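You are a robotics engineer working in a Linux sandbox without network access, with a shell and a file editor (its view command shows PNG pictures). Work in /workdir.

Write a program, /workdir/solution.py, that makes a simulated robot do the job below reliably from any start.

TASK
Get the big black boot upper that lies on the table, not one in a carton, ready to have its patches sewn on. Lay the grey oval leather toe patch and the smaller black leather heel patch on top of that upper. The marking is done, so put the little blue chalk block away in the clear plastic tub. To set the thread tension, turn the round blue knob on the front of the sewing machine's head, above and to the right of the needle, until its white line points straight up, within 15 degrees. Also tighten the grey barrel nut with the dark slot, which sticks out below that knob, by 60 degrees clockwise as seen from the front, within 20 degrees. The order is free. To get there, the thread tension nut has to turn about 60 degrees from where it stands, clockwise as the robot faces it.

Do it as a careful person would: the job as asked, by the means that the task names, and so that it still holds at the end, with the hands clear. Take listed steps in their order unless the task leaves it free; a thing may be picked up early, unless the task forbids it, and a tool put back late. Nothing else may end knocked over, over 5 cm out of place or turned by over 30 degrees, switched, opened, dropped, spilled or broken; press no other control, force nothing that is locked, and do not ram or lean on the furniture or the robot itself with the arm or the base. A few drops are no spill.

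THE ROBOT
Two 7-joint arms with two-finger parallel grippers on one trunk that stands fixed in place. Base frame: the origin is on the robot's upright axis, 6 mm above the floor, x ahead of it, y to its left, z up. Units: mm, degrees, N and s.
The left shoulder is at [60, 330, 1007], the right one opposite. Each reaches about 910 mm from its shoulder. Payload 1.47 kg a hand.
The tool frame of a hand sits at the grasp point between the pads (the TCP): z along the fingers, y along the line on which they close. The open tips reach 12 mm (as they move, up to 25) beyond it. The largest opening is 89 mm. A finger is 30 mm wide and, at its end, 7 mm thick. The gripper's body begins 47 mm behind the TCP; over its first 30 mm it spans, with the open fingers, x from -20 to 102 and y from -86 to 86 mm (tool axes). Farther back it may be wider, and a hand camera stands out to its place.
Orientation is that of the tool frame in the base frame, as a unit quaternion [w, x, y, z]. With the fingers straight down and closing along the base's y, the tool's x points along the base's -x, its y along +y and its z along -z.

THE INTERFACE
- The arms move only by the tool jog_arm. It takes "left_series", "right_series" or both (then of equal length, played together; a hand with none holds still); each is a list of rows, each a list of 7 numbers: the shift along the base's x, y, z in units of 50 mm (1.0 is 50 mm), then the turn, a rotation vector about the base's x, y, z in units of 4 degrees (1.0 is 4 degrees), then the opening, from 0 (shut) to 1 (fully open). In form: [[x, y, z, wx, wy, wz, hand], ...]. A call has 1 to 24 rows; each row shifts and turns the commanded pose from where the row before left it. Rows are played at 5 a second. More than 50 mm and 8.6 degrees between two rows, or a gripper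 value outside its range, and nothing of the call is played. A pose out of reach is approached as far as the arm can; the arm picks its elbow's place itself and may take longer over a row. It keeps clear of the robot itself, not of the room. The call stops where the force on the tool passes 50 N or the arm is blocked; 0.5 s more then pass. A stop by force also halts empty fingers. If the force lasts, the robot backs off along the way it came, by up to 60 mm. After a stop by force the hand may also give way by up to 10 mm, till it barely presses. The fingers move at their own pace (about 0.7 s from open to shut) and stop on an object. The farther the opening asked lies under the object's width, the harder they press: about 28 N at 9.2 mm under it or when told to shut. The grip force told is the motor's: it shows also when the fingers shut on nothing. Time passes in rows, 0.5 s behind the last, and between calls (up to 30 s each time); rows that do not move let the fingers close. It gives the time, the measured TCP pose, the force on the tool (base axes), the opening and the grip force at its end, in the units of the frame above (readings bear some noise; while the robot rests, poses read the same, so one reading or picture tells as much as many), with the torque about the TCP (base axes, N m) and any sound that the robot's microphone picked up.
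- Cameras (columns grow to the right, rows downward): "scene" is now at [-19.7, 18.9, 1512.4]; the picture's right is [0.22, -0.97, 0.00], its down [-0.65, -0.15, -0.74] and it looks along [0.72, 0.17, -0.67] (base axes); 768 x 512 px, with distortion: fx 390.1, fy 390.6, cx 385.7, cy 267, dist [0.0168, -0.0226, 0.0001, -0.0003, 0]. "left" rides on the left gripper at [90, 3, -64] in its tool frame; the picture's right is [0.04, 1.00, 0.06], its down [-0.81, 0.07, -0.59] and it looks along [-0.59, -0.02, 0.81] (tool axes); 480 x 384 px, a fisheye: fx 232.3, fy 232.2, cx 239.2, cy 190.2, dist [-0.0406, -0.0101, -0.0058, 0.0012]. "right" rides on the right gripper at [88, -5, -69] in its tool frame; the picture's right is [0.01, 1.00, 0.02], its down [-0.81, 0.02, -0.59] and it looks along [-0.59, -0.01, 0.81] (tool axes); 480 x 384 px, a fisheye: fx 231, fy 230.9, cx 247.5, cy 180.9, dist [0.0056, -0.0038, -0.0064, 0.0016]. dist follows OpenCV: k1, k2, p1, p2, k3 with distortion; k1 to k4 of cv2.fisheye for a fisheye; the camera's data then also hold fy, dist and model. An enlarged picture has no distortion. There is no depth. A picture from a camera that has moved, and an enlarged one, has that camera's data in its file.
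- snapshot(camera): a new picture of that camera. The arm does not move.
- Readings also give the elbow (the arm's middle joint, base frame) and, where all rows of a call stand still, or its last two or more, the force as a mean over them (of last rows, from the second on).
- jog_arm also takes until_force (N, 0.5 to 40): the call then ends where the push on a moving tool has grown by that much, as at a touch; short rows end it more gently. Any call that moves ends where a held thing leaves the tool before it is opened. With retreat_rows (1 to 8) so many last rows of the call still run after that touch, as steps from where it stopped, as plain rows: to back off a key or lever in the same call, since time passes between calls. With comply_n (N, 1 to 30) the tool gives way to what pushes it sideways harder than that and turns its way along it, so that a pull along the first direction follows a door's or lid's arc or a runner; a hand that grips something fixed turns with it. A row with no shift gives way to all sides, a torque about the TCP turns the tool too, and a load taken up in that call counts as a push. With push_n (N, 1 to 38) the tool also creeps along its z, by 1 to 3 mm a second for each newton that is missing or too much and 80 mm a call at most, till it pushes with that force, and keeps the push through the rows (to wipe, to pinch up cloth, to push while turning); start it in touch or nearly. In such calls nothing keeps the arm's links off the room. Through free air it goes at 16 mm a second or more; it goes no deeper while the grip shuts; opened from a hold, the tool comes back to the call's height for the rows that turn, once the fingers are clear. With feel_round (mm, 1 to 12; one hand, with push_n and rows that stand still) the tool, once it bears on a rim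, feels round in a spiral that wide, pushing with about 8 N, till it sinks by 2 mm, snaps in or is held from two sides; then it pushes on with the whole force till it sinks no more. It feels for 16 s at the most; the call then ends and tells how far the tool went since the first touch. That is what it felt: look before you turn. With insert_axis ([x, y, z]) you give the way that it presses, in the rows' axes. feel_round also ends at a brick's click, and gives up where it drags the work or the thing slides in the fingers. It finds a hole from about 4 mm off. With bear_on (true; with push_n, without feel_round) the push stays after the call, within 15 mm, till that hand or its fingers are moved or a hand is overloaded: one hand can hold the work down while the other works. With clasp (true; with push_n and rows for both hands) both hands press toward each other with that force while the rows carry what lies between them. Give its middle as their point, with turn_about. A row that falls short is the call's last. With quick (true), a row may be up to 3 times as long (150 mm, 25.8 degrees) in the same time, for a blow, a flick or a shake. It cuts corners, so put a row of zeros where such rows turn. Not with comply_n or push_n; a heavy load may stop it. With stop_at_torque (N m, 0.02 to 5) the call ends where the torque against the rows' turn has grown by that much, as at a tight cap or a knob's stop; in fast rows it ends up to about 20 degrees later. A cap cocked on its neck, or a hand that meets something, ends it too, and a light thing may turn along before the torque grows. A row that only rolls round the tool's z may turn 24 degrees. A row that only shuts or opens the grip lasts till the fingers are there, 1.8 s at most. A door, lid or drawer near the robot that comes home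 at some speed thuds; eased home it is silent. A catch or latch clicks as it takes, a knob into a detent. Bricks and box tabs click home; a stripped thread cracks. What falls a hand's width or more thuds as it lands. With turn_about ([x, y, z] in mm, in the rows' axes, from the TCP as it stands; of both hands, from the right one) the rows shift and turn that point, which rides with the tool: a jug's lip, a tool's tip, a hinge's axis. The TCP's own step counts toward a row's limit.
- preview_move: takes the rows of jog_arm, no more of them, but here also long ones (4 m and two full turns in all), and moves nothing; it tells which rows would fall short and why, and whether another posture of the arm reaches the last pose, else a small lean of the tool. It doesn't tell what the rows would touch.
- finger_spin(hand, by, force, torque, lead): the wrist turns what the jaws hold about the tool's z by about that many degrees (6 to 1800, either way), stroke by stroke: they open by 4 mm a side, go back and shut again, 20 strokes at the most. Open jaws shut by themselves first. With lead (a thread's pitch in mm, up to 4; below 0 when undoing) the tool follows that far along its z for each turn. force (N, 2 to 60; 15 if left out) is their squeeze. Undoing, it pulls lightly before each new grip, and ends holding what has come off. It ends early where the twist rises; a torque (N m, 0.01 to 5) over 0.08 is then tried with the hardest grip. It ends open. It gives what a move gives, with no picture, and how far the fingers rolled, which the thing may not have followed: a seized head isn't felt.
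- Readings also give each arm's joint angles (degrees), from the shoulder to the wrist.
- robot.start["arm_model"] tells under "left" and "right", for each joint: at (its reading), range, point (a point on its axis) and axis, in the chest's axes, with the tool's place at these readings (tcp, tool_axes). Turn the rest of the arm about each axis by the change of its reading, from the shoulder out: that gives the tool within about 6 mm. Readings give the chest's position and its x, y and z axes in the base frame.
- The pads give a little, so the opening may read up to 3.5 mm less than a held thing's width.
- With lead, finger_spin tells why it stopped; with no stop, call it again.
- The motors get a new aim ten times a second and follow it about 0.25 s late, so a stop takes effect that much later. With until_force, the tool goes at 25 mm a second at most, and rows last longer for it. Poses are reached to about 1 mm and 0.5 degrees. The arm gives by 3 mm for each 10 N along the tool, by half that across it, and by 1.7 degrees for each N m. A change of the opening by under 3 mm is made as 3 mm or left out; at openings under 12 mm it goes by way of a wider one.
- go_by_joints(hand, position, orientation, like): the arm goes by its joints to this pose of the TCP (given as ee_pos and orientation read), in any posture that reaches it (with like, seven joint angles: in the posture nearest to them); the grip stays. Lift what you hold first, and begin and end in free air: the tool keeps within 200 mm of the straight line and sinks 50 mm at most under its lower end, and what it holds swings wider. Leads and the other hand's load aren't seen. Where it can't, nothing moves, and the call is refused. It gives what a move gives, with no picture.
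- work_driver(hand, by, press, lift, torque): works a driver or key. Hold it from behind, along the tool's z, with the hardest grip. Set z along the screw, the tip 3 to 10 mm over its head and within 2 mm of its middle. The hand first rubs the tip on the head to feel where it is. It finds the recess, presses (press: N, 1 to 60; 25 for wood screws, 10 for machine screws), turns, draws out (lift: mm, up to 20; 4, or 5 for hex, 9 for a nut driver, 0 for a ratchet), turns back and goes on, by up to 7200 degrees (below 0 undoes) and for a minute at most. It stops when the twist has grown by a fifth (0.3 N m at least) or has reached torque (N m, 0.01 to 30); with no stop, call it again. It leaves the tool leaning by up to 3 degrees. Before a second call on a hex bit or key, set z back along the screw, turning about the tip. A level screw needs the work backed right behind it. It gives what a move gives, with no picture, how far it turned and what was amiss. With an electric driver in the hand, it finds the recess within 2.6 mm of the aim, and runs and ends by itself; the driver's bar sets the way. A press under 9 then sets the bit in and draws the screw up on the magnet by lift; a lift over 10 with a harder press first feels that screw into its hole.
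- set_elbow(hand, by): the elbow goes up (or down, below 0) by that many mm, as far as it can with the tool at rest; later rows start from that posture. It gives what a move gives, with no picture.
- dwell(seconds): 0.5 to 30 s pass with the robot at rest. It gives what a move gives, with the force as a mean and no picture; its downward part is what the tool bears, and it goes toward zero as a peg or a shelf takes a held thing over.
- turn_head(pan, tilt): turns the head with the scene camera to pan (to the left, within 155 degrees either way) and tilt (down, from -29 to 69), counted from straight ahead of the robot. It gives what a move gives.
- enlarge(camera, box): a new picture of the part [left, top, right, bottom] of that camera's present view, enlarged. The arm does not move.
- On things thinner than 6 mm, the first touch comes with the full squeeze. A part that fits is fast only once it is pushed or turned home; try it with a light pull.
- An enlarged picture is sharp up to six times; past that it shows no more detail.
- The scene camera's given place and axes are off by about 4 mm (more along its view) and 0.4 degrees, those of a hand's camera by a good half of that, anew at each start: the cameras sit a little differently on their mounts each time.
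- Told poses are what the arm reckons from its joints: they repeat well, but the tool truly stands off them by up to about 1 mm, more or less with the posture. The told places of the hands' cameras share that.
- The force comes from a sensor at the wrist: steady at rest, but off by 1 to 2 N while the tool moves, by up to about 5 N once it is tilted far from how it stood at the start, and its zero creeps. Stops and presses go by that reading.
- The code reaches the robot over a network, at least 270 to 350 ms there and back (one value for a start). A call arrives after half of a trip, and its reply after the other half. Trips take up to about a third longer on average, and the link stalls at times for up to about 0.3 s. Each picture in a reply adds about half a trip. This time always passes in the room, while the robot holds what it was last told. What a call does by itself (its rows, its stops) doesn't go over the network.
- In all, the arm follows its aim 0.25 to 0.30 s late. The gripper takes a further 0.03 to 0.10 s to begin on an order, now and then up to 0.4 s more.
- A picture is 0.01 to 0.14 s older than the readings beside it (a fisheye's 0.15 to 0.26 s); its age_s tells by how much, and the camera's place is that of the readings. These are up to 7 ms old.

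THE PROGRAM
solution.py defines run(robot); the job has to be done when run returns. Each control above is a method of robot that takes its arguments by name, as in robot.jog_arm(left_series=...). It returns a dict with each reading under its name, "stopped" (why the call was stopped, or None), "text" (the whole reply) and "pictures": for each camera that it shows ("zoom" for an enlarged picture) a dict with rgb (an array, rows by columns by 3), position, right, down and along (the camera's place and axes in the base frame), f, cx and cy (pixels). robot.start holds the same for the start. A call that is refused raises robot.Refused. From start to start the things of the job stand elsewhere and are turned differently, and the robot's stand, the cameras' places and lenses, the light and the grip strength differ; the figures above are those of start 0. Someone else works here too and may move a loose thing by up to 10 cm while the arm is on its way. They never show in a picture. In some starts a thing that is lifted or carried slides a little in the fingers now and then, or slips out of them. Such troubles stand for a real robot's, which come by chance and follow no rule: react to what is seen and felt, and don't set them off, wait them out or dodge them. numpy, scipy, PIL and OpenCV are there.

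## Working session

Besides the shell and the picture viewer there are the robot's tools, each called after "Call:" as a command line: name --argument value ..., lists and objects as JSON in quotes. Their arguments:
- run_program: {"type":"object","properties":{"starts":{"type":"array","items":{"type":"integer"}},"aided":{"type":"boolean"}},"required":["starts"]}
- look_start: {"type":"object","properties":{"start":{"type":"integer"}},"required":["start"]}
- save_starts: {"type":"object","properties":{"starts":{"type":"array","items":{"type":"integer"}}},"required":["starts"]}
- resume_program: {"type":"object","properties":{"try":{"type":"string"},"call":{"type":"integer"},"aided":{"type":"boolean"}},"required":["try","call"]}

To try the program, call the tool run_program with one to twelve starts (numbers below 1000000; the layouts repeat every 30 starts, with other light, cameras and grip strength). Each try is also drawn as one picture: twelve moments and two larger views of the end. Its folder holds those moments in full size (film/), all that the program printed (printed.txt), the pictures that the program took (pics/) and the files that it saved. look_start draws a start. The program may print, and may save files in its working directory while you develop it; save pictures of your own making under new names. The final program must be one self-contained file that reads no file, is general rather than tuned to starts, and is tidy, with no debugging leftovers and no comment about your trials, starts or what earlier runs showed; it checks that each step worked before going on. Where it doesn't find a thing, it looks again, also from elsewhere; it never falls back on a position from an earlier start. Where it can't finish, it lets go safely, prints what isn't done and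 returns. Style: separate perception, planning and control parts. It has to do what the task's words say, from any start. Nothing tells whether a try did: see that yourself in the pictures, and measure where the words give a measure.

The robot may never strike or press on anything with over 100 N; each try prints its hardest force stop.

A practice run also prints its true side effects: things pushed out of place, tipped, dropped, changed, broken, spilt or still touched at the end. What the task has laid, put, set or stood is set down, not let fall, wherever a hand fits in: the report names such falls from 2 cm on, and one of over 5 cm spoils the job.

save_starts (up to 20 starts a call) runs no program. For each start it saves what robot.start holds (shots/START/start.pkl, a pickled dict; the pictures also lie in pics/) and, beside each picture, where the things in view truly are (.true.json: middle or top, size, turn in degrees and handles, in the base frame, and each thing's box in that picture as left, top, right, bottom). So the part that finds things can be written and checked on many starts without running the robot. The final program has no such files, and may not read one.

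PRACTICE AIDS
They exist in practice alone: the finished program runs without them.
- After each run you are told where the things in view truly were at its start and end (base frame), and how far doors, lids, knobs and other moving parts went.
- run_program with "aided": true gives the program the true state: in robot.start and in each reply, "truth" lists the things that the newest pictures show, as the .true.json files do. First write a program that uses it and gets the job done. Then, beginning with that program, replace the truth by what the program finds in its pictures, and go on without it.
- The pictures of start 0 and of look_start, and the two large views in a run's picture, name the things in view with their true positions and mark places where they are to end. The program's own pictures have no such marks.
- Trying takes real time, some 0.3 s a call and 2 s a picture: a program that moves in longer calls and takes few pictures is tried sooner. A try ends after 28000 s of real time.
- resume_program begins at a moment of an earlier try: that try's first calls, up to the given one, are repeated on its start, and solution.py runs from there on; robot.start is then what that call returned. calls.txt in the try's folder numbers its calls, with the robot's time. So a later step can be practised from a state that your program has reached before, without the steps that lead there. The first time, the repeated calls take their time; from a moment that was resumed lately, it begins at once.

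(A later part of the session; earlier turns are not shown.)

```bash
cd /workdir && cat src/b_perception.py
```

```text
# =============================================================================
# Perception
# =============================================================================

class Picture:
    """A camera picture, with the camera's place given in a chosen frame.

    own_hand holds spheres (x, y, z, radius) of the hand that carries the camera.
    """

    def __init__(self, data, frame, own_hand=()):
        into_frame = frame.inverse()
        self.rgb = np.asarray(data["rgb"], np.float32)
        self.size = np.array(self.rgb.shape[1::-1])
        self.eye = into_frame.place(data["position"])
        self.axes = np.array([data["right"], data["down"], data["along"]]) @ into_frame.R.T
        self.focal = np.array([data["f"], data.get("fy", data["f"])])
        self.middle = np.array([data["cx"], data["cy"]])
        self.fisheye = data.get("model") == "fisheye"
        self.distortion = np.array(data.get("dist", np.zeros(5)), float)
        self.own_hand = own_hand

    def pixels(self, points):
        x, y, z = np.moveaxis((np.asarray(points, float) - self.eye) @ self.axes.T, -1, 0)
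        k = self.distortion
        if self.fisheye:
            radius = np.hypot(x, y) + 1e-9
            angle = np.arctan2(radius, z)
            gain = angle * np.polyval([*k[::-1], 1], angle ** 2) / radius
        else:
            z = np.maximum(z, 1e-3)
            gain = np.polyval([k[4], k[1], k[0], 1], np.minimum((x * x + y * y) / z ** 2, 2)) / z
        return np.stack([x * gain, y * gain], -1) * self.focal + self.middle

    def rays(self, pixels):
        matrix = np.array([[self.focal[0], 0, self.middle[0]], [0, self.focal[1], self.middle[1]], [0, 0, 1]])
        undistort = cv2.fisheye.undistortPoints if self.fisheye else cv2.undistortPoints
        flat = undistort(np.array(pixels, float).reshape(-1, 1, 2), matrix, self.distortion)
        return unit(at_height(flat.reshape(-1, 2), 1.0) @ self.axes)

    def box_round(self, points):
        """The part of the picture that holds the points, as a box to enlarge."""
        pixels = self.pixels(points)
        middle = (pixels.min(0) + pixels.max(0)) / 2
        half = np.clip(np.ptp(pixels, axis=0), self.size[0] / 6, self.size) / 2
        middle = np.clip(middle, half, self.size - half)
        return [int(round(edge)) for edge in (*(middle - half), *(middle + half))]

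    def colours_at(self, points):
        pixels = np.clip(self.pixels(points), -1, self.size).astype(np.float32)
        return cv2.remap(self.rgb, pixels, None, cv2.INTER_LINEAR, borderMode=cv2.BORDER_REPLICATE)

    def shows(self, points):
        """Which points lie in the picture, hidden neither by the machine nor by the hand."""
        pixels = self.pixels(points)
        shown = ((pixels >= 1) & (pixels <= self.size - 2)).all(-1)
        sight = points - self.eye + 1e-6
        for low, high in MACHINE_BOXES:
            first, second = (low - self.eye) / sight, (high - self.eye) / sight
            enters, leaves = np.minimum(first, second).max(-1), np.maximum(first, second).min(-1)
            shown &= np.maximum(enters, 0) > np.minimum(leaves, 1)
        sight = unit(sight)
        if self.fisheye:
            shown &= sight @ self.axes[2] > np.cos(np.radians(58))
        for *centre, radius in self.own_hand:
            offset = centre - self.eye
            if offset @ self.axes[2] > radius + 10:
                shown &= sight @ offset < np.sqrt(offset @ offset - (radius + 5) ** 2)
        return shown


class FlatView:
    """A picture redrawn to scale on a plane, between two corners in the plane's coordinates."""

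    def __init__(self, picture, low, high, step, origin=(0, 0, 0), axes=(X, Y)):
        self.picture, self.low, self.step = picture, np.array(low, float), step
        grid = np.meshgrid(np.arange(low[0], high[0], step), np.arange(low[1], high[1], step))
        self.grid = np.stack(grid, -1)
        self.points = origin + self.grid @ np.array(axes)
        self.rgb = picture.colours_at(self.points)

    def coordinates(self, pixels):
        return self.low + np.asarray(pixels, float) * self.step

    def sample(self, image, coordinates):
        pixels = (coordinates - self.low) / self.step
        return ndimage.map_coordinates(image, [pixels[..., 1], pixels[..., 0]], order=1, mode="nearest")

    def blurred(self, image, sigma):
        return cv2.GaussianBlur(np.float32(image), (0, 0), sigma / self.step)

    def brightness(self):
        return np.log(self.rgb.mean(-1) + 5)

    def grain(self):
        """The fine pattern, without the shading."""
        return self.blurred(self.brightness(), 0.8) - self.blurred(self.brightness(), 3.0)

    def grown(self, mask, by):
        """The mask widened by so many mm, or narrowed if that is negative."""
        if by < 0:
            return ~self.grown(~mask, -by)
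        return cv2.distanceTransform(np.uint8(~mask), cv2.DIST_L2, 5) <= by / self.step

    def opened(self, mask, radius):
        return self.grown(self.grown(mask, -radius), radius)

    def filled(self, outline):
        corners = np.int32(np.round((outline - self.low) / self.step))
        return cv2.fillPoly(np.zeros(self.grid.shape[:2], np.uint8), [corners], 1) > 0

    def open_table(self):
        """Where the table's top is in sight."""
        return self.picture.shows(self.points) & (box_distance(self.points, TABLE_BOXES) <= 0)

    def sheets(self, mask, least_area):
        """The mask's regions, the largest first."""
        found = []
        for contour in contours(mask):
            outline = self.coordinates(contour)
            m = cv2.moments(outline.astype(np.float32))
            if m["m00"] >= least_area:
                centre = np.array([m["m10"], m["m01"]]) / m["m00"]
                found.append(Sheet(outline, centre, bearing((m["mu20"] - m["mu02"], 2 * m["mu11"])) / 2, m["m00"]))
        return sorted(found, key=lambda sheet: -sheet.area)


def contours(mask):
    found = cv2.findContours(np.uint8(mask), cv2.RETR_EXTERNAL, cv2.CHAIN_APPROX_NONE)[0]
    return [contour[:, 0] for contour in found if len(contour) > 4]


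def without_cast(rgb):
    """The colours scaled so that the picture's light and pale parts are grey."""
    grey = rgb.mean(-1)
    tints = rgb / grey[..., None]
    pale = (np.ptp(tints, axis=-1) < 0.4) & (grey >= np.percentile(grey, 70))
    return rgb / np.median(tints[pale], axis=0) if pale.any() else rgb


def colour_mask(rgb, colour):
    r, g, b = np.moveaxis(without_cast(cv2.GaussianBlur(rgb, (0, 0), 0.7) + 4), -1, 0)
    if colour == "blue":
        return (b > 1.55 * r) & (b > 1.15 * g) & (b > 35)
    if colour == "yellow":
        return (g > 1.7 * b) & (g > 0.72 * r) & (r > 0.85 * g) & (r > 70)
    return (r > 1.9 * g) & (r > 1.8 * b) & (g < 2 * b) & (r > 60)


def blob_centres(picture, colour):
    moments = [cv2.moments(cv2.convexHull(contour)) for contour in contours(colour_mask(picture.rgb, colour))]
    least_area = (picture.focal[0] / 80) ** 2
    return np.array([(m["m10"] / m["m00"], m["m01"] / m["m00"]) for m in moments if m["m00"] > least_area])


def bench_pose(numbers):
    return Pose(np.array(numbers[:3]), turn(Z, numbers[3]))


def find_bench(picture):
    """The bench frame, from the machine's coloured parts in a picture given in the base frame."""
    blobs = {colour: blob_centres(picture, colour) for colour in ("yellow", "blue", "red")}
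    if not len(blobs["yellow"]) or not len(blobs["blue"]):
        return None
    marks = [(blobs[colour], point) for colour, point in LANDMARKS.values() if len(blobs[colour])]
    label, knob = (np.array(LANDMARKS[name][1]) for name in ("warning label", "knob"))

    def misses(numbers):
        """From each landmark to the nearest blob of its colour, in mm across the view."""
        points = bench_pose(numbers).place([point for _, point in marks])
        offsets = [min(seen - pixel, key=np.linalg.norm) for (seen, _), pixel in zip(marks, picture.pixels(points))]
        return offsets / picture.focal * np.linalg.norm(points - picture.eye, axis=1)[:, None]

    guesses = []
    for to_label, to_knob in itertools.product(picture.rays(blobs["yellow"]), picture.rays(blobs["blue"])):
        if max(to_label[2], to_knob[2]) < -0.05:
            knobs = np.arange(400, 1500, 4)[:, None] * to_knob
            spans = to_label * (knobs[:, 2:] + label[2] - knob[2]) / to_label[2] - knobs
            best = np.abs(np.linalg.norm(spans, axis=1) - np.linalg.norm(label - knob)).argmin()
            yaw = bearing(spans[best]) - bearing(label - knob)
            guesses.append([*(picture.eye + knobs[best] - turn(Z, yaw) @ knob), yaw])
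    guesses.sort(key=lambda guess: np.minimum(np.linalg.norm(misses(guess), axis=1), 60).sum())
    for guess in guesses[:5]:
        fit = optimize.least_squares(lambda numbers: misses(numbers).ravel(), guess, loss="cauchy", f_scale=5)
        if (np.linalg.norm(misses(fit.x), axis=1) < 6).sum() >= 4:
            return bench_pose(fit.x)
    return None


def front_view(picture, middle, half_width, step):
    """The machine's front round a point; coordinates run up and to the right, so bearings run clockwise."""
    return FlatView(picture, (-half_width,) * 2, (half_width,) * 2, step, middle, (Z, -Y))


def read_knob(picture, face):
    """The knob near an expected place; its mark is the one streak in it that is not blue."""
    view, body_view = (front_view(picture, face + depth * X, 45, 0.2) for depth in (0, KNOB_DEPTH / 2))
    knobs, bodies = (each.sheets(colour_mask(each.rgb, "blue"), 2 * KNOB_RADIUS ** 2) for each in (view, body_view))
    if not knobs or not bodies:
        return None
    whole_knob = view.grown(view.grown(view.filled(knobs[0].outline), 6), -6)
    lines = [line for line in view.sheets(view.opened(whole_knob & ~colour_mask(view.rgb, "blue"), 0.4), 8)
             if 4 < np.linalg.norm(line.outline - line.centre, axis=1).max() < 9]
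    if not lines:
        return None
    middle, line = bodies[0].centre, lines[0]
    outward = bearing(line.centre - middle)
    return Dial(face + middle[0] * Z - middle[1] * Y, outward + wrapped(line.heading - outward, 180), 360.0)


def along_its_edges(picture, nut):
    """The nut with its slot's angle taken anew from the slot's two long edges."""
    view = front_view(picture, nut.face, SLOT_LENGTH, 0.1)
    along, across = np.moveaxis(view.grid @ turn(Z, nut.angle)[:2, :2], -1, 0)
    rightward, upward = np.gradient(view.blurred(view.brightness(), 0.2))
    slopes = (upward + 1j * rightward)[(np.abs(along) < SLOT_LENGTH / 4) & (np.abs(across) < SLOT_WIDTH)]
    return replace(nut, angle=float(np.angle((slopes ** 2).sum(), deg=True) / 2 + 90))


def read_nut(picture, face):
    """The nut near an expected place; its mark is a short dark slot amid the plain, even face."""
    view = front_view(picture, face, 22, 0.2)
    grey = view.blurred(view.brightness(), 0.15)
    offsets = view.grid[:71, :71] - view.grid[35, 35]

    def mean_over(part, image=grey):
        return cv2.filter2D(image, -1, np.float32(part / part.sum()))

    ring = np.abs(np.linalg.norm(offsets, axis=-1) - 0.9 * SLOT_LENGTH) < 0.8
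    unevenness = np.sqrt(np.abs(mean_over(ring, np.hypot(*np.gradient(view.blurred(grey, 0.3), view.step)) ** 2)))
    weight = (np.linalg.norm(view.grid, axis=-1) < 15) / (1 + (unevenness / 0.095) ** 4)
    best_contrast, best = 0.13, None
    for angle in range(0, 180, 3):
        along, across = np.moveaxis(offsets @ turn(Z, angle)[:2, :2], -1, 0)
        contrasts = []
        for half in (np.abs(along - SLOT_LENGTH * side / 4) < SLOT_LENGTH / 4 for side in (-1, 1)):
            slot = mean_over(half & (np.abs(across) < SLOT_WIDTH / 2))
            contrasts += [mean_over(half & (np.abs(across - side * SLOT_WIDTH) < SLOT_WIDTH / 2)) - slot
                          for side in (-1, 1)]
        contrast = np.prod(np.maximum(contrasts, 0), axis=0) ** 0.25 * weight
        if contrast.max() > best_contrast:
            up, right = view.grid.reshape(-1, 2)[contrast.argmax()]
            best_contrast, best = contrast.max(), Dial(face + up * Z - right * Y, float(angle), 180.0)
    DEBUG["slot"] = round(float(best_contrast), 2)
    return best and along_its_edges(picture, best)


def reconcile(dials, tool_axes, largest_error):
    """One reading from two that were taken at different rolls of a hand, or None if they disagree.

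    The camera's own error turns with the hand, which tells it from the dial's place.
    """
    first, second = dials
    equations = np.vstack([np.hstack([np.eye(2), axes[1:, :2]]) for axes in tool_axes])
    y, z, *camera_error = np.linalg.solve(equations, np.concatenate([dial.face[1:] for dial in dials]))
    difference = wrapped(second.angle - first.angle, first.period)
    DEBUG["cam"] = np.round(camera_error, 1)
    if abs(difference) > 15 or np.linalg.norm(camera_error) > largest_error:
        return None
    return Dial(np.array([first.face[0], y, z]), first.angle + difference / 2, first.period)


def table_white(rgb, table):
    grey = rgb.mean(-1)
    return np.median(rgb[table & (grey >= np.percentile(grey[table], 70))], axis=0)


def leather_mask(view, table):
    """What is dark and colourless, measured against the white table."""
    rgb = view.blurred(view.rgb, 1.0)
    shade = rgb / table_white(rgb, table)
    return (shade.mean(-1) < 0.6) & (np.ptp(shade, axis=-1) < 0.3 * shade.max(-1) + 0.02)


def find_upper(picture):
    """The part of the boot upper that lies over the table."""
    view = FlatView(picture, (-170, -400), (370, 640), 2.0)
    table = view.open_table()
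    if not table.any():
        return None
    leather = ndimage.binary_fill_holes(leather_mask(view, table) & table)
    bulk = view.opened(leather | (view.grid[..., 0] < TABLE_BOXES[0, 0, 0] + 5), 44)
    uppers = view.sheets(leather & view.grown(bulk, 3), 30000)
    return uppers[0] if uppers else None


def find_loose_leather(picture, upper, tub):
    """Patches, or parts of patches, beside the upper. The tub, whose wall mirrors dark things, is left out."""
    view = FlatView(picture, (-330, picture.eye[1] - 370), (200, picture.eye[1] + 370), 1.2)
    table = view.open_table()
    if not table.any():
        return []
    loose = leather_mask(view, table) & table & ~view.grown(view.filled(upper.outline), 4)
    if tub:
        loose &= ~view.filled(tub_outline(picture.eye, tub.centre, tub.scale)[0])
    return [sheet for sheet in view.sheets(view.opened(loose, 8), 800) if sheet.area < 2 * PATCH_AREA[1]]


def share_in_place(picture, patch):
    """How much of a patch's known place, as far as it is in sight, is covered by leather."""
    view = FlatView(picture, patch.centre - 110, patch.centre + 110, 1.0)
    table = view.open_table()
    place = table & view.filled(patch.outline)
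    return float(leather_mask(view, table)[place].mean()) if place.any() else 0.0


def find_covered(earlier, later, upper):
    """The parts of the upper whose shade or grain has changed between two pictures."""
    before, after = (FlatView(picture, upper.centre - 200, upper.centre + 200, 0.8, SEAT_HEIGHT * Z)
                     for picture in (earlier, later))
    leather = after.grown(after.filled(upper.outline), -15)
    shade = after.blurred(after.brightness() - before.brightness(), 3)
    shade -= np.median(shade[leather])
    old_grain, new_grain = (view.blurred(np.abs(view.grain()), 4) + 0.004 for view in (before, after))
    changed = (np.abs(shade) > 0.08) | (new_grain < 0.6 * old_grain)
    return after.sheets(after.opened(after.grown(changed & leather, 2), 12), 1200)


def find_height(pictures, spot):
    """The height of the surface round a spot: there its grain agrees in two pictures from different places.

    More is taken in on the camera's side of the spot, which the hand does not hide.
    """
    middle = spot + 10 * unit(pictures[-1].eye[:2] - spot)

    def agreement(height):
        views = [FlatView(picture, middle - 27, middle + 27, 0.5, height * Z) for picture in pictures]
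        first, second = (np.tanh(view.grain() / 0.05) for view in views)
        shared, *own = (views[0].blurred(product, 4) for product in (first * second, first ** 2, second ** 2))
        return shared / np.sqrt(own[0] * own[1] + 1e-9)

    agreements = np.array([agreement(height) for height in range(2 * int(SEAT_HEIGHT))])
    heights, sure = agreements.argmax(0), agreements.max(0) > 0.6
    surface = max((sure & (np.abs(heights - height) <= 12) for height in range(len(agreements))), key=np.sum)
    DEBUG["height"] = round(surface.mean(), 2)
    return float(np.median(heights[surface])) if surface.mean() > 0.12 else None


def shadow(eye, points):
    """Where points appear on the table's plane when they are seen from the eye."""
    return eye[:2] + (points[..., :2] - eye[:2]) * eye[2] / (eye[2] - points[..., 2:])


def find_chalk(picture, near=None):
    """The chalk: the blue region whose outline fits a block that stands or lies on the table."""
    view = (FlatView(picture, (-170, -120), (420, 680), 1.5) if near is None
            else FlatView(picture, near - 70, near + 70, 0.4))
    directions = compass(36)

    def block(numbers, size):
        x, y, heading, scale = numbers
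        return Chalk(Pose(np.array([x, y, size[2] * scale / 2]), turn(Z, heading)), size * scale)

    def misfit(numbers, size, extents):
        corners = block(numbers, size).corner_centres()
        lift = picture.eye[2] / (picture.eye[2] - corners[:, 2:])
        slant = (corners[:, :2] - picture.eye[:2]) @ directions.T * lift / picture.eye[2]
        model = shadow(picture.eye, corners) @ directions.T + CHALK_EDGE_RADIUS * lift * np.hypot(1, slant)
        return np.append(model.max(0) - extents, 30 * (numbers[3] - 1))

    best_error, best = 2.5, None
    for blob in view.sheets(colour_mask(view.rgb, "blue") & picture.shows(view.points), 250)[:6]:
        extents = (blob.outline @ directions.T).max(0) + view.step / 2
        for size, heading in itertools.product((CHALK_STANDING, CHALK_LYING), (10, 55, 100, 145)):
            fit = optimize.least_squares(misfit, [*blob.centre, heading, 1], args=(size, extents),
                                         x_scale=(1, 1, 4, 0.05), max_nfev=25)
            chalk, error = block(fit.x, size), np.sqrt(np.mean(fit.fun ** 2))
            on_table = box_distance(at_height(fit.x[:2]), TABLE_BOXES) < 5
            if error < best_error and 0.8 < fit.x[3] < 1.2 and on_table:
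                best_error, best = error, chalk
    return best


def tub_outline(eye, centres, scale):
    """Points on the outline of a tub at each centre, on the table's plane, and their outward normals."""
    normals = compass(48)
    lift = eye[2] / (eye[2] - TUB_HEIGHT * scale)
    foot = centres[..., None, :] + TUB_FOOT_RADIUS * scale * normals
    rim = eye[:2] + (centres[..., None, :] + TUB_RIM_RADIUS * scale * normals - eye[:2]) * lift
    return np.where(((rim - foot) * normals).sum(-1, keepdims=True) > 0, rim, foot), normals


def find_tub(picture, near=None):
    """The clear tub. All round its outline it dims the white table and veils what is dark; its floor stays light."""
    low, high = ((-140, 130), (345, 610)) if near is None else (near - 30, near + 30)
    corners = tub_outline(picture.eye, np.array([low, high], float), 1.1)[0].reshape(-1, 2)
    view = FlatView(picture, corners.min(0), corners.max(0), np.ptp(corners, axis=0).max() / 500)
    table = view.open_table()
    if not table.any():
        return None
    tone = np.log((view.rgb + 5) / (table_white(view.rgb, table) + 5))
    shown = np.float32(view.grown(picture.shows(view.points), -3))
    dark = view.blurred(tone[..., 2] < -0.7, 3) * shown

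    def score(tones, centres, scale, gap):
        points, normals = tub_outline(picture.eye, centres, scale)
        (red_in, blue_in), (red_out, blue_out) = ([view.sample(tones[..., channel], points + side * normals)
                                                   for channel in (0, 2)] for side in (-gap, gap))
        dimming = (red_out - red_in) * (red_in > -1.0)
        veiling = (blue_in - blue_out) * (blue_in < -0.35)
        on_white = view.sample(tones[..., 2], points + (gap + 4) * normals) > -0.4
        weights = view.sample(shown, points)
        edge = (np.tanh(np.where(on_white, dimming, veiling) / 0.05) * weights).sum(-1)
        floor = view.sample(dark, centres[..., None, :] + 0.7 * TUB_FOOT_RADIUS * normals).mean(-1)
        return edge / np.maximum(weights.sum(-1), 30) - np.maximum(floor - 0.3, 0)

    grid = np.stack(np.meshgrid(*(np.arange(a, b, 3.0) for a, b in zip(low, high))), -1).reshape(-1, 2)
    numbers = np.append(grid[score(view.blurred(tone, 2), grid, 1.0, 5).argmax()], 100.0)
    for gap in (3.0, 1.5):
        tones = view.blurred(tone, gap * 0.7)
        numbers = optimize.minimize(
            lambda n: -score(tones, n[:2], n[2] / 100, gap / 2), numbers, method="Nelder-Mead",
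            options={"initial_simplex": numbers + gap * np.vstack([np.zeros(3), np.eye(3)]), "xatol": 0.05}).x
    tub = Tub(numbers[:2], numbers[2] / 100)
    DEBUG["tub"] = round(float(score(view.blurred(tone, 1.2), tub.centre, tub.scale, 3)), 2)
    return tub if score(view.blurred(tone, 1.2), tub.centre, tub.scale, 3) > 0.8 and 0.88 < tub.scale < 1.12 else None


DEBUG = {}
```

```bash
cd /workdir && cat src/c_planning.py
```

```text
# =============================================================================
# Planning
# =============================================================================

JOINT_MARGINS = np.array([(8, 8, 8, 35, 8, 6, 6),       # the elbow is to be neither straight
                          (5, 5, 5, 17, 5, 5, 5)])      # nor folded up
JOINT_WEIGHT = np.array([1, 1, 0.8, 0.8, 0.5, 0.5, 0.2])
FOLDED_ARM = (-25, 0, 72, 0, 133, -90)              # all joints but the shoulder's swing
RESTING_ARM = (30, 0, 65, 0, 110, -60)
TRAVEL_GAP = 35.0
LONGEST_STROKE = 80.0
PINCH_OPENING = 58.0
PINCH_GAP = 6.0             # between the machine and a hand that fetches a patch
FOLD_OPENING = 13.0         # holds a folded patch by its own spring, without creasing it
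HOVER_HEIGHT = 135.0        # of the TCP over the table, for looking and for passing over things
CARRY_HEIGHT = 70.0         # of the TCP over the bare table
RELEASE_GAP = 7.0           # how much wider the fingers open inside the tub
# On the grained band beside the upper's buckles: along and across the upper from its middle.
PATCH_SEATS = ((-26.0, 13.0), (-60.0, 2.0), (-124.0, -8.0), (-140.0, -10.0))


class Arm:
    """The kinematics of one arm in the base frame. Postures come as rows of seven angles."""

    def __init__(self, readings, hand):
        model = readings["arm_model"][hand]
        chest = Pose(np.array(readings["chest position"]), np.array(readings["chest axes"]).T)
        self.known_posture = np.array(model["at"])
        self.low, self.high = np.array(model["range"]).T + JOINT_MARGINS * [[1], [-1]]
        self.points = chest.place(model["point"])
        self.axes = unit(np.array(model["axis"]) @ chest.R.T)
        self.tool = chest @ Pose(np.array(model["tcp"]), np.array(model["tool_axes"]).T)
        self.shoulder = self.points[0]

    def forward(self, postures):
        """The tool's places and axes, and each joint's place and axis."""
        changes = np.radians(np.atleast_2d(postures) - self.known_posture)
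        rotation, shift, points, axes = np.tile(np.eye(3), (len(changes), 1, 1)), 0, [], []
        for change, point, axis in zip(changes.T, self.points, self.axes):
            points.append(rotation @ point + shift)
            axes.append(rotation @ axis)
            rotation = rotation @ Rotation.from_rotvec(np.outer(change, axis)).as_matrix()
            shift = points[-1] - rotation @ point
        return rotation @ self.tool.p + shift, rotation @ self.tool.R, np.stack(points, 1), np.stack(axes, 1)

    def pose_at(self, posture):
        places, rotations, _, _ = self.forward(posture)
        return Pose(places[0], rotations[0])

    def swing_for(self, heading):
        """The shoulder's angle that points the arm this way."""
        return wrapped(heading * np.sign(self.axes[0, 2]))

    def margins(self, postures):
        return np.minimum(postures - self.low, self.high - postures)

    def settle(self, pose, postures, rounds, free=(1,) * 7):
        """Lead each posture to the pose by the least motion; also tells which arrive."""
        for _ in range(rounds):
            places, rotations, points, axes = self.forward(postures)
            twist = Rotation.from_matrix(pose.R @ rotations.transpose(0, 2, 1)).as_rotvec()
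            error = np.hstack([(pose.p - places) / 300, twist])
            arrived = np.abs(error).max(1) < 2e-3
            if arrived.all():
                break
            effect = np.concatenate([np.cross(axes, places[:, None] - points) / 300, axes], 2)
            effect *= np.array(free)[:, None]
            damped = effect.transpose(0, 2, 1) @ effect + 1e-3 * np.eye(6)
            change = np.degrees(effect @ np.linalg.solve(damped, error[..., None]))[..., 0]
            postures = postures + change / np.maximum(np.abs(change).max(1, keepdims=True) / 25, 1)
        return postures, arrived

    def postures_for(self, pose):
        """Postures that reach the pose, with the elbow and the wrist on various sides."""
        swing = self.swing_for(bearing(pose.advanced(-250).p - self.shoulder))
        seeds = np.array([(swing - elbow, 10, elbow, 110, *wrist, 0) for elbow in (0, -25, 25, -50, 50)
                          for wrist in ((0, 60), (0, -40), (100, 60), (-100, 60))], float)
        postures, arrived = self.settle(pose, seeds, 40, free=(1, 1, 0, 1, 1, 1, 1))
        return wrapped(postures[arrived])


@dataclass(frozen=True)
class Plan:
    """A hand, the posture in which it begins, and the poses that it then can pass in turn."""
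    hand: str
    posture: np.ndarray
    poses: list
    opening: float


def pointing_down(heading, lean=0.0):
    """Tool axes with the camera toward the heading and the finger tips leaning toward it."""
    return turn(Z, heading) @ turn(Y, -lean) @ np.diag([1.0, -1.0, -1.0])


def tips_at(point, axes, opening):
    """The pose of the tool that has the middle between its finger tips at a point."""
    return Pose(np.asarray(point, float), axes).advanced(-tip_reach(opening))


def poses_along(poses, step=40.0, degrees=12.0):
    yield poses[0]
    for start, end in zip(poses, poses[1:]):
        shift, twist = start.step_to(end)
        count = int(max(np.linalg.norm(shift) / step, np.linalg.norm(twist) / degrees)) + 1
        for share in np.arange(1, count + 1) / count:
            yield Pose(start.p + share * shift, Rotation.from_rotvec(share * twist, degrees=True).as_matrix() @ start.R)


def hover_over(pose, height=HOVER_HEIGHT):
    """The pose drawn back along the fingers to a height."""
    return pose.advanced((height - pose.p[2]) / pose.R[2, 2])


def drawn_back(pose):
    """The pose drawn back along the fingers till they are clear of the work."""
    if pose.R[2, 2] < -0.3:
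        return hover_over(pose, max(HOVER_HEIGHT, pose.p[2]))
    at_control = box_distance(pose.p, CONTROL_BOXES) < 45
    return pose.advanced(-35 if at_control else 0)


def connect(start, goal, random_posture, is_free):
    """A chain of postures from start to goal, found by growing a random tree from each of them."""
    trees = ([[start]], [[goal]])

    def nearest(tree, posture):
        return tree[np.linalg.norm([chain[-1] - posture for chain in tree] * JOINT_WEIGHT, axis=1).argmin()]

    for side in (0, 1) * 1000:
        aim = random_posture()
        chain = nearest(trees[side], aim)
        step = aim - chain[-1]
        posture = chain[-1] + step / max(np.linalg.norm(step * JOINT_WEIGHT) / 30, 1)
        if is_free(chain[-1], posture):
            trees[side].append([*chain, posture])
            other = nearest(trees[1 - side], posture)
            if is_free(posture, other[-1]):
                return [*chain, posture, *other[::-1]][::-1 if side else 1]
    raise Trouble("there is no free way for the arm")


def shortened(way, is_free):
    """The chain of postures without those that can be skipped."""
    if len(way) <= 2:
        return way
    farthest = next((index for index in range(len(way) - 1, 1, -1) if is_free(way[0], way[index])), 1)
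    return [way[0], *shortened(way[farthest:], is_free)]


def nearest_patch(sheets, place):
    """The sheet nearest to a place; scraps come after whole patches."""
    return min(sheets, key=lambda sheet: (sheet.area < PATCH_AREA[0] / 2, np.linalg.norm(sheet.centre - place)))


def seats_in_order(upper, taken):
    """The seats on the upper; those that are clear of the taken places come first."""
    seats = [upper.centre + turn(Z, upper.heading)[:2, :2] @ seat for seat in PATCH_SEATS]
    return sorted(seats, key=lambda seat: -min([78, *(np.linalg.norm(seat - place) for place in taken)]))


def stepped_back(pose):
    """The pose from which the hand's camera sees what the fingers hide at the given one."""
    return pose.shifted(at_height(-80 * unit(pose.R[:2, 0]), 30))


class Planner:
    """Chooses grips, postures and ways that the arms can reach and that keep clear of the room."""

    def __init__(self, readings):
        self.arms = {hand: Arm(readings, hand) for hand in HANDS}
        self.bench = self.upper = self.tub = None
        self.random = np.random.default_rng(0)
        self.last_plan, self.failed_plans = None, []

    def note_failure(self):
        """Makes postures like that of the last plan dearer, so that a step is tried in other ways, too."""
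        if self.last_plan:
            self.failed_plans.append(self.last_plan)

    def shoulder(self, hand):
        return self.bench.inverse().place(self.arms[hand].shoulder)

    def resting_posture(self, hand, work_heading):
        """Beside the robot, out of the head camera's sight of the work."""
        heading = np.clip(work_heading + (105 if hand == "left" else -90), -165, 165)
        return np.array([self.arms[hand].swing_for(heading), *RESTING_ARM])

    def way_aside(self, hand, present, work_heading):
        """Postures that lead to rest while the room is still unknown: high up and close to the shoulder."""
        arm, rest = self.arms[hand], self.resting_posture(hand, work_heading)
        swing = arm.swing_for(bearing(arm.pose_at(present).p - arm.shoulder))
        return [np.array([swing, *FOLDED_ARM]), np.array([rest[0], *FOLDED_ARM]), rest]

    # --- clearance

    def hand_clearance(self, poses, opening):
        """The least gap between the hand and the machine or the tub, on a way through the poses."""
        spheres = hand_spheres(opening)
        points = np.array([pose.place(spheres[:, :3]) for pose in poses_along(poses, 15, 8)])
        gaps = box_distance(points, MACHINE_BOXES)
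        if self.tub:
            gaps = np.minimum(gaps, self.tub.wall_distance(points))
        return (gaps - spheres[:, 3]).min()

    def link_clearance(self, hand, postures):
        """For each posture, the least gap between the arm's links and the room or the robot's body."""
        joints = self.arms[hand].forward(postures)[2]
        points = np.linspace(joints[:, 3], joints[:, 4], 6, axis=1)
        room = box_distance(self.bench.inverse().place(points), np.vstack([MACHINE_BOXES, TABLE_BOXES + 60 * Z]))
        return np.minimum(room, box_distance(points, BODY_BOXES)).min(1) - 70

    def travel_clearance(self, hand, postures):
        """For each posture, the least gap to anything, the loose things on the table included."""
        places, rotations, _, _ = self.arms[hand].forward(postures)
        spheres = np.array([(0, -40, -10, 40), (0, 40, -10, 40), (0, -50, -65, 42), (0, 50, -65, 42),
                            (0, 0, -130, 58), (0, 0, -210, 58), (85, 0, -82, 32)], float)
        points = places[:, None] + spheres[:, :3] @ rotations.transpose(0, 2, 1)
        boxes = np.vstack([MACHINE_BOXES, CONTROL_BOXES, TABLE_BOXES + 90 * Z])
        gaps = np.minimum(box_distance(self.bench.inverse().place(points), boxes), box_distance(points, BODY_BOXES))
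        gaps = np.minimum(gaps, np.linalg.norm((points - self.arms[hand].shoulder)[..., :2], axis=-1) - 90)
        return np.minimum((gaps - spheres[:, 3]).min(1), self.link_clearance(hand, postures))

    # --- postures and routes

    def best_posture(self, hand, poses, present):
        """The cost and the posture from which the arm passes all poses most easily, or None."""
        arm = self.arms[hand]
        way = [self.bench @ pose for pose in poses_along(poses)]
        nearby, arrived = arm.settle(way[0], present[None], 12)
        arrived &= np.abs(nearby - present).max() < 45
        first = postures = np.vstack([nearby[arrived], arm.postures_for(way[0])])
        strain = np.zeros(len(first))
        for pose in way:
            if not len(postures):
                return None
            moved, arrived = arm.settle(pose, postures, 8)
            margins = arm.margins(moved)
            good = arrived & (margins.min(1) > 0) & (np.abs(moved - postures).max(1) < 40)
            good &= self.link_clearance(hand, moved) > 10
            wrist_bent_back = 10 / (np.maximum(moved[:, 5], 0) + 10)
            strain = np.maximum(strain, (10 / (np.abs(margins) + 10)).sum(1) + wrist_bent_back)
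            first, postures, strain = first[good], moved[good], strain[good]
        if not len(first):
            return None
        costs = strain + np.abs(first[:, 2]) / 250 + np.minimum(np.abs(first - present).max(1), 60) / 200
        for plan in self.failed_plans:
            costs += 0.4 * (plan.hand == hand) * (np.abs(first - plan.posture).max(1) < 15)
        return costs.min(), first[costs.argmin()]

    def choose(self, options, postures):
        """The cheapest Plan among options (penalty, hand, poses, opening, least gap of the hand)."""
        best_cost, best = np.inf, None
        for penalty, hand, poses, opening, gap in sorted(options, key=lambda option: option[0]):
            if penalty + 0.7 > best_cost:
                break
            found = self.hand_clearance(poses, opening) >= gap and self.best_posture(hand, poses, postures[hand])
            if found and penalty + found[0] < best_cost:
                best_cost, best = penalty + found[0], Plan(hand, found[1], poses, opening)
        if best is None:
            raise Trouble("no arm can reach it safely")
        self.last_plan = best
        return best

    def route(self, hand, start, goal):
        """Postures, the goal last, between which the joints may simply move together."""
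        arm, ends = self.arms[hand], np.array([start, goal])
        gaps_at_ends = self.travel_clearance(hand, ends) - 3

        def is_free(a, b):
            steps = np.linspace(a, b, int(np.abs(b - a).max() / 3) + 2)
            needed = (gaps_at_ends + np.abs(steps[:, None] - ends).max(2) / 2).min(1)
            return (self.travel_clearance(hand, steps) >= np.minimum(needed, TRAVEL_GAP)).all()

        low = np.maximum(ends.min(0) - (40, 50, 20, 30, 30, 10, 20), arm.low)
        high = np.minimum(ends.max(0) + (40, 15, 20, 50, 30, 30, 20), arm.high)
        if is_free(start, goal):
            return [goal]
        return shortened(connect(start, goal, lambda: self.random.uniform(low, high), is_free), is_free)[1:]

    def legs(self, hand, start, goal):
        """Cut a joint motion into legs along which the tool runs nearly straight and the wrist turns little."""
        places = self.arms[hand].forward(np.linspace(start, goal, 9))[0]
        bulge = np.linalg.norm(places - np.linspace(places[0], places[-1], 9), axis=1).max()
        sag = places[[0, -1], 2].min() - places[:, 2].min()
        if bulge < 130 and sag < 30 and np.abs(goal - start)[4:6].max() < 40:
            return [goal]
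        return self.legs(hand, start, (start + goal) / 2) + self.legs(hand, (start + goal) / 2, goal)

    # --- the knob and the nut

    def plan_turning(self, face, opening, postures):
        """Its first pose has the finger tips on the dial's axis, off its face, in the middle of a stroke.

        The fingers may lean along their pads, which still lie flat on the dial then.
        """
        options, half = [], LONGEST_STROKE / 2
        for hand, roll, lean, stand_off in itertools.product(HANDS, range(-135, 181, 45), (0, 15, 28), (55, 35)):
            axes = turn(X, roll) @ pointing_down(0, 90 + lean)
            away, there = (tips_at(face + depth * X, axes, opening) for depth in (-stand_off, 15))
            poses = [away, away.swung(face, X, -half), there.swung(face, X, -half),
                     there.swung(face, X, half), away.swung(face, X, half)]
            options.append((abs(roll) / 300 + lean / 50 + (55 - stand_off) / 50, hand, poses, opening, -np.inf))
        return self.choose(options, postures)

    # --- the patches

    def ways_to_pinch(self, patch):
        """Penalties and poses with the finger tips on a patch. Close to the machine, the hand gives way to it."""
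        for askew, side in itertools.product((0, -12, 12, -24, 24, -45, 45, 90), (0, 180)):
            heading = wrapped(patch.heading + 90 + askew + side)
            for back, lean in ((0, 0), (10, 0), (10, 20)):
                axes = pointing_down(heading, lean if abs(heading) < 90 else -lean)
                pinch = tips_at(at_height(patch.centre - (back, 0)), axes, PINCH_OPENING)
                if self.hand_clearance([hover_over(pinch), pinch], PINCH_OPENING) >= PINCH_GAP:
                    yield abs(askew) / 60 + back / 30 + lean / 25, pinch
                    break

    def ways_onto_seat(self, seat):
        """Penalties and poses with the finger tips on a seat, closing across the upper."""
        for askew, side, lean in itertools.product((0, -20, 20, -40, 40), (0, 180), (10, 20, 30, 40)):
            axes = pointing_down(self.upper.heading + askew + side, -lean if side else lean)
            yield abs(askew) / 100 + lean / 40, tips_at(at_height(seat, SEAT_HEIGHT), axes, FOLD_OPENING)

    def plan_patch(self, patch, seats, postures):
        """The first of the seats to which a hand can bring the patch, and the plan for that."""
        for seat in seats:
            with suppress(Trouble):
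                return seat, self.plan_transfer(patch, seat, postures)
        raise Trouble("no arm can bring it to the upper safely")

    def plan_transfer(self, patch, seat, postures):
        """Its poses: over the patch, on it, lifted, on the way, beside the seat, over it, and down on it."""
        options = []
        for pinch_penalty, pinch in self.ways_to_pinch(patch):
            hover, lifted = hover_over(pinch), hover_over(pinch, CARRY_HEIGHT)
            for hand, (penalty, down) in itertools.product(HANDS, self.ways_onto_seat(seat)):
                over = Pose(at_height(down.p[:2], HOVER_HEIGHT), down.R)
                beside = over.shifted((-25, -30, 0))
                on_the_way = np.array([min(pinch.p[0], beside.p[0]), beside.p[1] - 80, HOVER_HEIGHT - 15])
                penalty += pinch_penalty + np.linalg.norm(pinch.step_to(down)[1]) / 150
                crowded = np.linalg.norm((on_the_way - self.shoulder(hand))[:2]) < 450
                poses = [hover, pinch, lifted, Pose(on_the_way, pinch.R if crowded else down.R), beside, over, down]
                options.append((penalty, hand, poses, PINCH_OPENING, PINCH_GAP))
        return self.choose(options, postures)

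    # --- the chalk

    def plan_overview(self, spot, postures):
        """Its pose lets a hand's camera look down on the table round a spot."""
        return self.choose([(abs(heading) / 100, hand, [Pose(at_height(spot - (160, 0), 330), pointing_down(heading, 38))],
                             FULL_OPENING, 40) for hand in HANDS for heading in (0, -30, 30)], postures)

    def way_into_tub(self, axes, held, width):
        """Poses from over the rim to as deep as the hand fits, and how high the chalk then is over the floor."""
        corners = np.c_[held.corner_centres(), np.full(8, CHALK_EDGE_RADIUS)]
        spheres = np.vstack([hand_spheres(width + RELEASE_GAP), corners])
        points, radii = spheres[:, :3] @ axes.T, spheres[:, 3]
        on_floor = at_height(self.tub.centre - (axes @ held.pose.p)[:2], -(points[:, 2] - radii).min())
        sideways = np.outer(np.arange(-20, 21, 2), np.cross(Z, axes[:, 1]))
        way = []
        for height in np.arange(self.tub.height - 5, -2, -2):
            places = on_floor + height * Z + sideways
            gaps = (self.tub.wall_distance(places[:, None] + points) - radii).min(1)
            if way and gaps.max() < 2:
                break
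            way.append(Pose(places[gaps.argmax()], axes))
        return [way[0].shifted(22 * Z), way[0], way[len(way) // 2], way[-1]], way[-1].p[2] - on_floor[2]

    def ways_into_tub(self, hand, held, width):
        """Penalties and ways into the tub, leaning no more than the arm's reach calls for."""
        outward = bearing(self.tub.centre - self.shoulder(hand)[:2])
        ways = []
        for lean in range(0, 61, 5):
            poses, fall = self.way_into_tub(pointing_down(outward, lean), held, width)
            if all(self.within_reach(hand, pose) for pose in poses):
                ways.append((fall / 30 + lean / 100, poses))
            if len(ways) == 2:
                break
        return ways

    def within_reach(self, hand, pose):
        arm = self.arms[hand]
        return (arm.margins(arm.postures_for(self.bench @ pose))[:, 3] > 5).any()

    def chalk_grips(self, chalk):
        """Penalties, poses and widths of grips that leave half of the chalk standing out of the fingers."""
        heading = bearing(chalk.pose.R[:, 0])
        for quarter, askew, lean in itertools.product(range(4), (0, -15, 15), range(-30, 51, 10)):
            width = chalk.size[1 - quarter % 2]
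            height = max(chalk.pose.p[2], 4 + FINGER_WIDTH / 2 * abs(np.sin(np.radians(lean))))
            tips = Pose(at_height(chalk.pose.p[:2], height), pointing_down(heading + 90 * quarter + askew, lean))
            yield abs(lean) / 40 + abs(askew) / 20 + width / 30, tips.advanced(-tip_reach(width)), width

    def plan_chalk_grip(self, chalk, postures):
        """Its poses: over the chalk, and round it. Only a hand that reaches the tub takes it."""
        hand = min(HANDS, key=lambda hand: np.linalg.norm(self.tub.centre - self.shoulder(hand)[:2]))
        return self.choose([(penalty, hand, [hover_over(grip), grip], width + 24, 7)
                            for penalty, grip, width in self.chalk_grips(chalk)], postures)

    def plan_chalk_release(self, hand, pose, held, width, posture):
        """Poses from the hand's present one to over the tub, and the way into it."""
        arm = self.arms[hand]
        for _, way in self.ways_into_tub(hand, held, width):
            shift, twist = pose.step_to(way[0])
            halfway = Pose(pose.p + shift / 2, Rotation.from_rotvec(twist / 2, degrees=True).as_matrix() @ pose.R)
            for carry in ([way[0]], [halfway.rolled(180), way[0]]):
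                postures, passes = posture[None], True
                for step in poses_along([pose, *carry, *way[1:]]):
                    postures, arrived = arm.settle(self.bench @ step, postures, 8)
                    passes &= arrived[0] and arm.margins(postures).min() > -4
                if passes:
                    return carry, way
        raise Trouble("the tub is out of reach")
```

```bash
cd /workdir && cat src/d_control.py dev/harness.py dev/ed.py
```

```text
# =============================================================================
# Control
# =============================================================================

BASE = Pose(np.zeros(3), np.eye(3))
MOST_ROWS = 24


class Rig:
    """The robot, with poses given in a chosen frame."""

    def __init__(self, robot):
        self.robot, self.readings, self.frame = robot, dict(robot.start), BASE
        self.openings = {hand: self.width(hand) for hand in HANDS}

    def call(self, tool, **arguments):
        try:
            reply = getattr(self.robot, tool)(**arguments)
        except self.robot.Refused as refusal:
            raise Refusal(f"{tool} was refused: {refusal}") from refusal
        self.readings.update(reply)
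        return reply

    # --- readings

    def pose(self, hand):
        axes = Rotation.from_quat(np.roll(self.readings[f"{hand}_orientation"], -1)).as_matrix()
        return self.frame.inverse() @ Pose(np.array(self.readings[f"{hand}_ee_pos"]), axes)

    def postures(self):
        return {hand: np.array(self.readings[f"{hand}_joint angles"]) for hand in HANDS}

    def width(self, hand):
        return self.readings[f"{hand}_grip_width"]

    # --- pictures

    def picture(self, camera, data):
        if camera not in HANDS:
            return Picture(data, self.frame)
        spheres = hand_spheres(self.width(camera))
        return Picture(data, self.frame, np.c_[self.pose(camera).place(spheres[:, :3]), spheres[:, 3]])

    def look(self, camera):
        return self.picture(camera, self.call("snapshot", camera=camera)["pictures"][camera])

    def enlarge(self, camera, box):
        return self.picture(camera, self.call("enlarge", camera=camera, box=box)["pictures"]["zoom"])

    def look_closely(self, camera, middle, half_size):
        return self.enlarge(camera, self.look(camera).box_round(middle + CUBE_CORNERS * half_size))

    # --- motions

    def row(self, hand, shift=np.zeros(3), twist=np.zeros(3)):
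        shift, twist = self.frame.R @ shift, self.frame.R @ twist
        return [*(shift / 50).tolist(), *(twist / 4).tolist(), min(self.openings[hand] / FULL_OPENING, 1.0)]

    def rows_through(self, hand, poses, step, degrees, opening=None):
        """Rows along the poses; if an opening is given, the fingers go to it on the way."""
        way, rows = list(poses_along([self.pose(hand), *poses], step, degrees)), []
        openings = np.linspace(self.openings[hand], self.openings[hand] if opening is None else opening, len(way))
        for start, end, between in zip(way, way[1:], openings[1:]):
            self.openings[hand] = float(between)
            rows.append(self.row(hand, *start.step_to(end)))
        return rows + [self.row(hand)]

    def play(self, hand, rows, **options):
        """Play the rows; tells why they were stopped, if they were."""
        for first in range(0, len(rows), MOST_ROWS):
            stopped = self.call("jog_arm", **{f"{hand}_series": rows[first:first + MOST_ROWS]}, **options)["stopped"]
            if stopped:
                return stopped
        return None

    def is_at(self, hand, pose, within):
        """Whether the hand is within so many mm and degrees of a pose."""
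        return np.linalg.norm(self.pose(hand).step_to(pose), axis=1).max() < within

    def check_arrival(self, hand, pose, stopped):
        if stopped and "left the tool" in stopped:
            raise Slipped("it slipped out of the fingers")
        if stopped or not self.is_at(hand, pose, 5):
            raise Trouble(stopped or f"the {hand} hand fell short of its aim")

    def move(self, hand, *poses, step=30.0, degrees=7.0, opening=None):
        """Go straight from pose to pose."""
        stopped = self.play(hand, self.rows_through(hand, poses, step, degrees, opening))
        if not stopped and not self.is_at(hand, poses[-1], 2) and self.is_at(hand, poses[-1], 25):
            stopped = self.play(hand, self.rows_through(hand, poses[-1:], step, degrees))
        self.check_arrival(hand, poses[-1], stopped)

    def creep(self, hand, *poses, force=4.0, step=4.0):
        """Go slowly and stop at a touch; tells whether there was one."""
        return bool(self.play(hand, self.rows_through(hand, poses, step, 3.0), until_force=force))

    def twist(self, hand, pivot, axis, degrees, torque):
        """Turn the hand about an axis, but not against more than a torque (N m)."""
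        arc = [self.pose(hand).swung(pivot, axis, angle) for angle in np.linspace(0, degrees, int(abs(degrees) / 5) + 2)]
        self.play(hand, self.rows_through(hand, arc[1:], 30, 6), stop_at_torque=torque)

    def swing(self, hand, pose, posture):
        """Go by the joints to a pose that is given in the base frame."""
        orientation = np.roll(Rotation.from_matrix(pose.R).as_quat(), 1)
        reply = self.call("go_by_joints", hand=hand, position=pose.p.tolist(), orientation=orientation.tolist(),
                          like=posture.tolist())
        self.check_arrival(hand, self.frame.inverse() @ pose, reply["stopped"])

    def set_fingers(self, hand, opening, step=FULL_OPENING, rows_before=0, **options):
        start, rows = self.width(hand), [self.row(hand)] * rows_before
        for between in np.linspace(start, opening, int(abs(opening - start) / step) + 2)[1:]:
            self.openings[hand] = float(between)
            rows.append(self.row(hand))
        self.play(hand, rows + [self.row(hand)] * 2, **options)




# ---------------------------------------------------------------- dev harness
import functools, time as _time, traceback as _tb, builtins as _bi
np.set_printoptions(precision=1, suppress=True, linewidth=200)
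_log = open('log.txt', 'w'); _S = {'truth': {}, 'n': 0}
def _L(*a): _bi.print(*a, file=_log, flush=True)
def print(*a): _bi.print(*a); _L('PRINT', *a)
def _fmt(v):
    if isinstance(v, Pose): return 'Pose(%s z%s x%s)' % (v.p, np.array2string(v.R[:, 2], precision=2), np.array2string(v.R[:, 0], precision=2))
    if isinstance(v, Sheet): return 'Sheet(%s h%.0f a%.0f)' % (v.centre, v.heading, v.area)
    if isinstance(v, Chalk): return 'Chalk(%s h%.0f %s)' % (v.pose.p, bearing(v.pose.R[:, 0]), v.size)
    if isinstance(v, Tub): return 'Tub(%s %.3f)' % (v.centre, v.scale)
    if isinstance(v, Plan): return 'Plan(%s q%s %s .. %s)' % (v.hand, np.round(v.posture), _fmt(v.poses[0]), _fmt(v.poses[-1]))
    if isinstance(v, (list, tuple)): return '[' + ', '.join(_fmt(x) for x in v) + ']'
    if isinstance(v, Dial): return 'Dial(%s %.0f)' % (v.face, v.angle)
    if isinstance(v, Picture): return 'pic'
    if isinstance(v, float): return '%.2f' % v
    return str(v)
def _wrap(f):
    @functools.wraps(f)
    def g(*a, **k):
        t = _time.process_time()
        try: r = f(*a, **k)
        except Trouble as e: _L('  !', f.__name__, 'TROUBLE', e); raise
        _L('  >', f.__name__, _fmt(r), '(%.1fs)' % (_time.process_time() - t), globals().get('DEBUG') or ''); globals().get('DEBUG', {}).clear(); return r
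    return g
for _n in list(globals()):
    if _n.startswith(('find_', 'read_', 'share_', 'reconcile')): globals()[_n] = _wrap(globals()[_n])
for _n in dir(Planner):
    if _n.startswith('plan_') or _n == 'route': setattr(Planner, _n, _wrap(getattr(Planner, _n)))
for _c in [c for c in list(globals().values()) if isinstance(c, type) and (c.__name__.endswith('Task'))]:
    for _n, _f in list(vars(_c).items()):
        if callable(_f) and not _n.startswith('_') and _n not in ('still_to_turn',) and not isinstance(_f, staticmethod): setattr(_c, _n, _wrap(_f))
_call = Rig.call
def _traced(self, tool, **a):
    _S['n'] += 1
    rep = _call(self, tool, **a)
    h = a.get('hand') or ('left' if 'left_series' in a else 'right' if 'right_series' in a else None)
    opts = {k: v for k, v in a.items() if not k.endswith('series') and k not in ('position', 'orientation', 'like', 'hand')}
    if h:
        ex = [l for l in rep['text'].split('\n') if not l.startswith(('left_', 'right_', 'chest', 'head', 'clock', 'truth')) and 'joints allow' not in l]
        _L('%d t=%.0f' % (_S['n'], rep['clock']), tool[:3], h[0], self.pose(h).p, 'F', rep[h + '_ft_force'], 'w', rep[h + '_grip_width'], 'q', np.round(rep[h + '_joint angles']).astype(int), opts or '', ' | '.join(ex)[:200])
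    else: _L('%d' % _S['n'], tool, opts)
    for t in rep.get('truth') or []:
        n = t['name']
        if any(w in n for w in ('patch', 'chalk', 'tub', 'knob', 'tension nut', 'at the machine')):
            key = (tuple(t['centre']), t.get('now'), t.get('lies_open'), t.get('tilt'))
            if _S['truth'].get(n) != key and self.frame is not BASE:
                _S['truth'][n] = key
                _L('     TRUE', n, self.frame.inverse().place(t['centre']), {k: t[k] for k in ('now', 'lies_open', 'yaw', 'tilt') if k in t}, np.round(self.frame.inverse().place(t['own_corners'])).astype(int).tolist() if 'patch' in n else '')
    return rep
Rig.call = _traced
_run = run
def run(robot):
    try: _run(robot)
    except Exception:
        _L(_tb.format_exc()); _bi.print('EXC', _tb.format_exc()[-300:])
def sub(path, old, new):
    s=open(path).read(); assert s.count(old)==1,(path,old,s.count(old)); open(path,'w').write(s.replace(old,new))
def between(path, a, b, new):
    s=open(path).read(); i=s.index(a); j=s.index(b,i); open(path,'w').write(s[:i]+new+s[j:])
A,B,C,D,E=['/workdir/src/'+n for n in ('a_common.py','b_perception.py','c_planning.py','d_control.py','e_job.py')]
```

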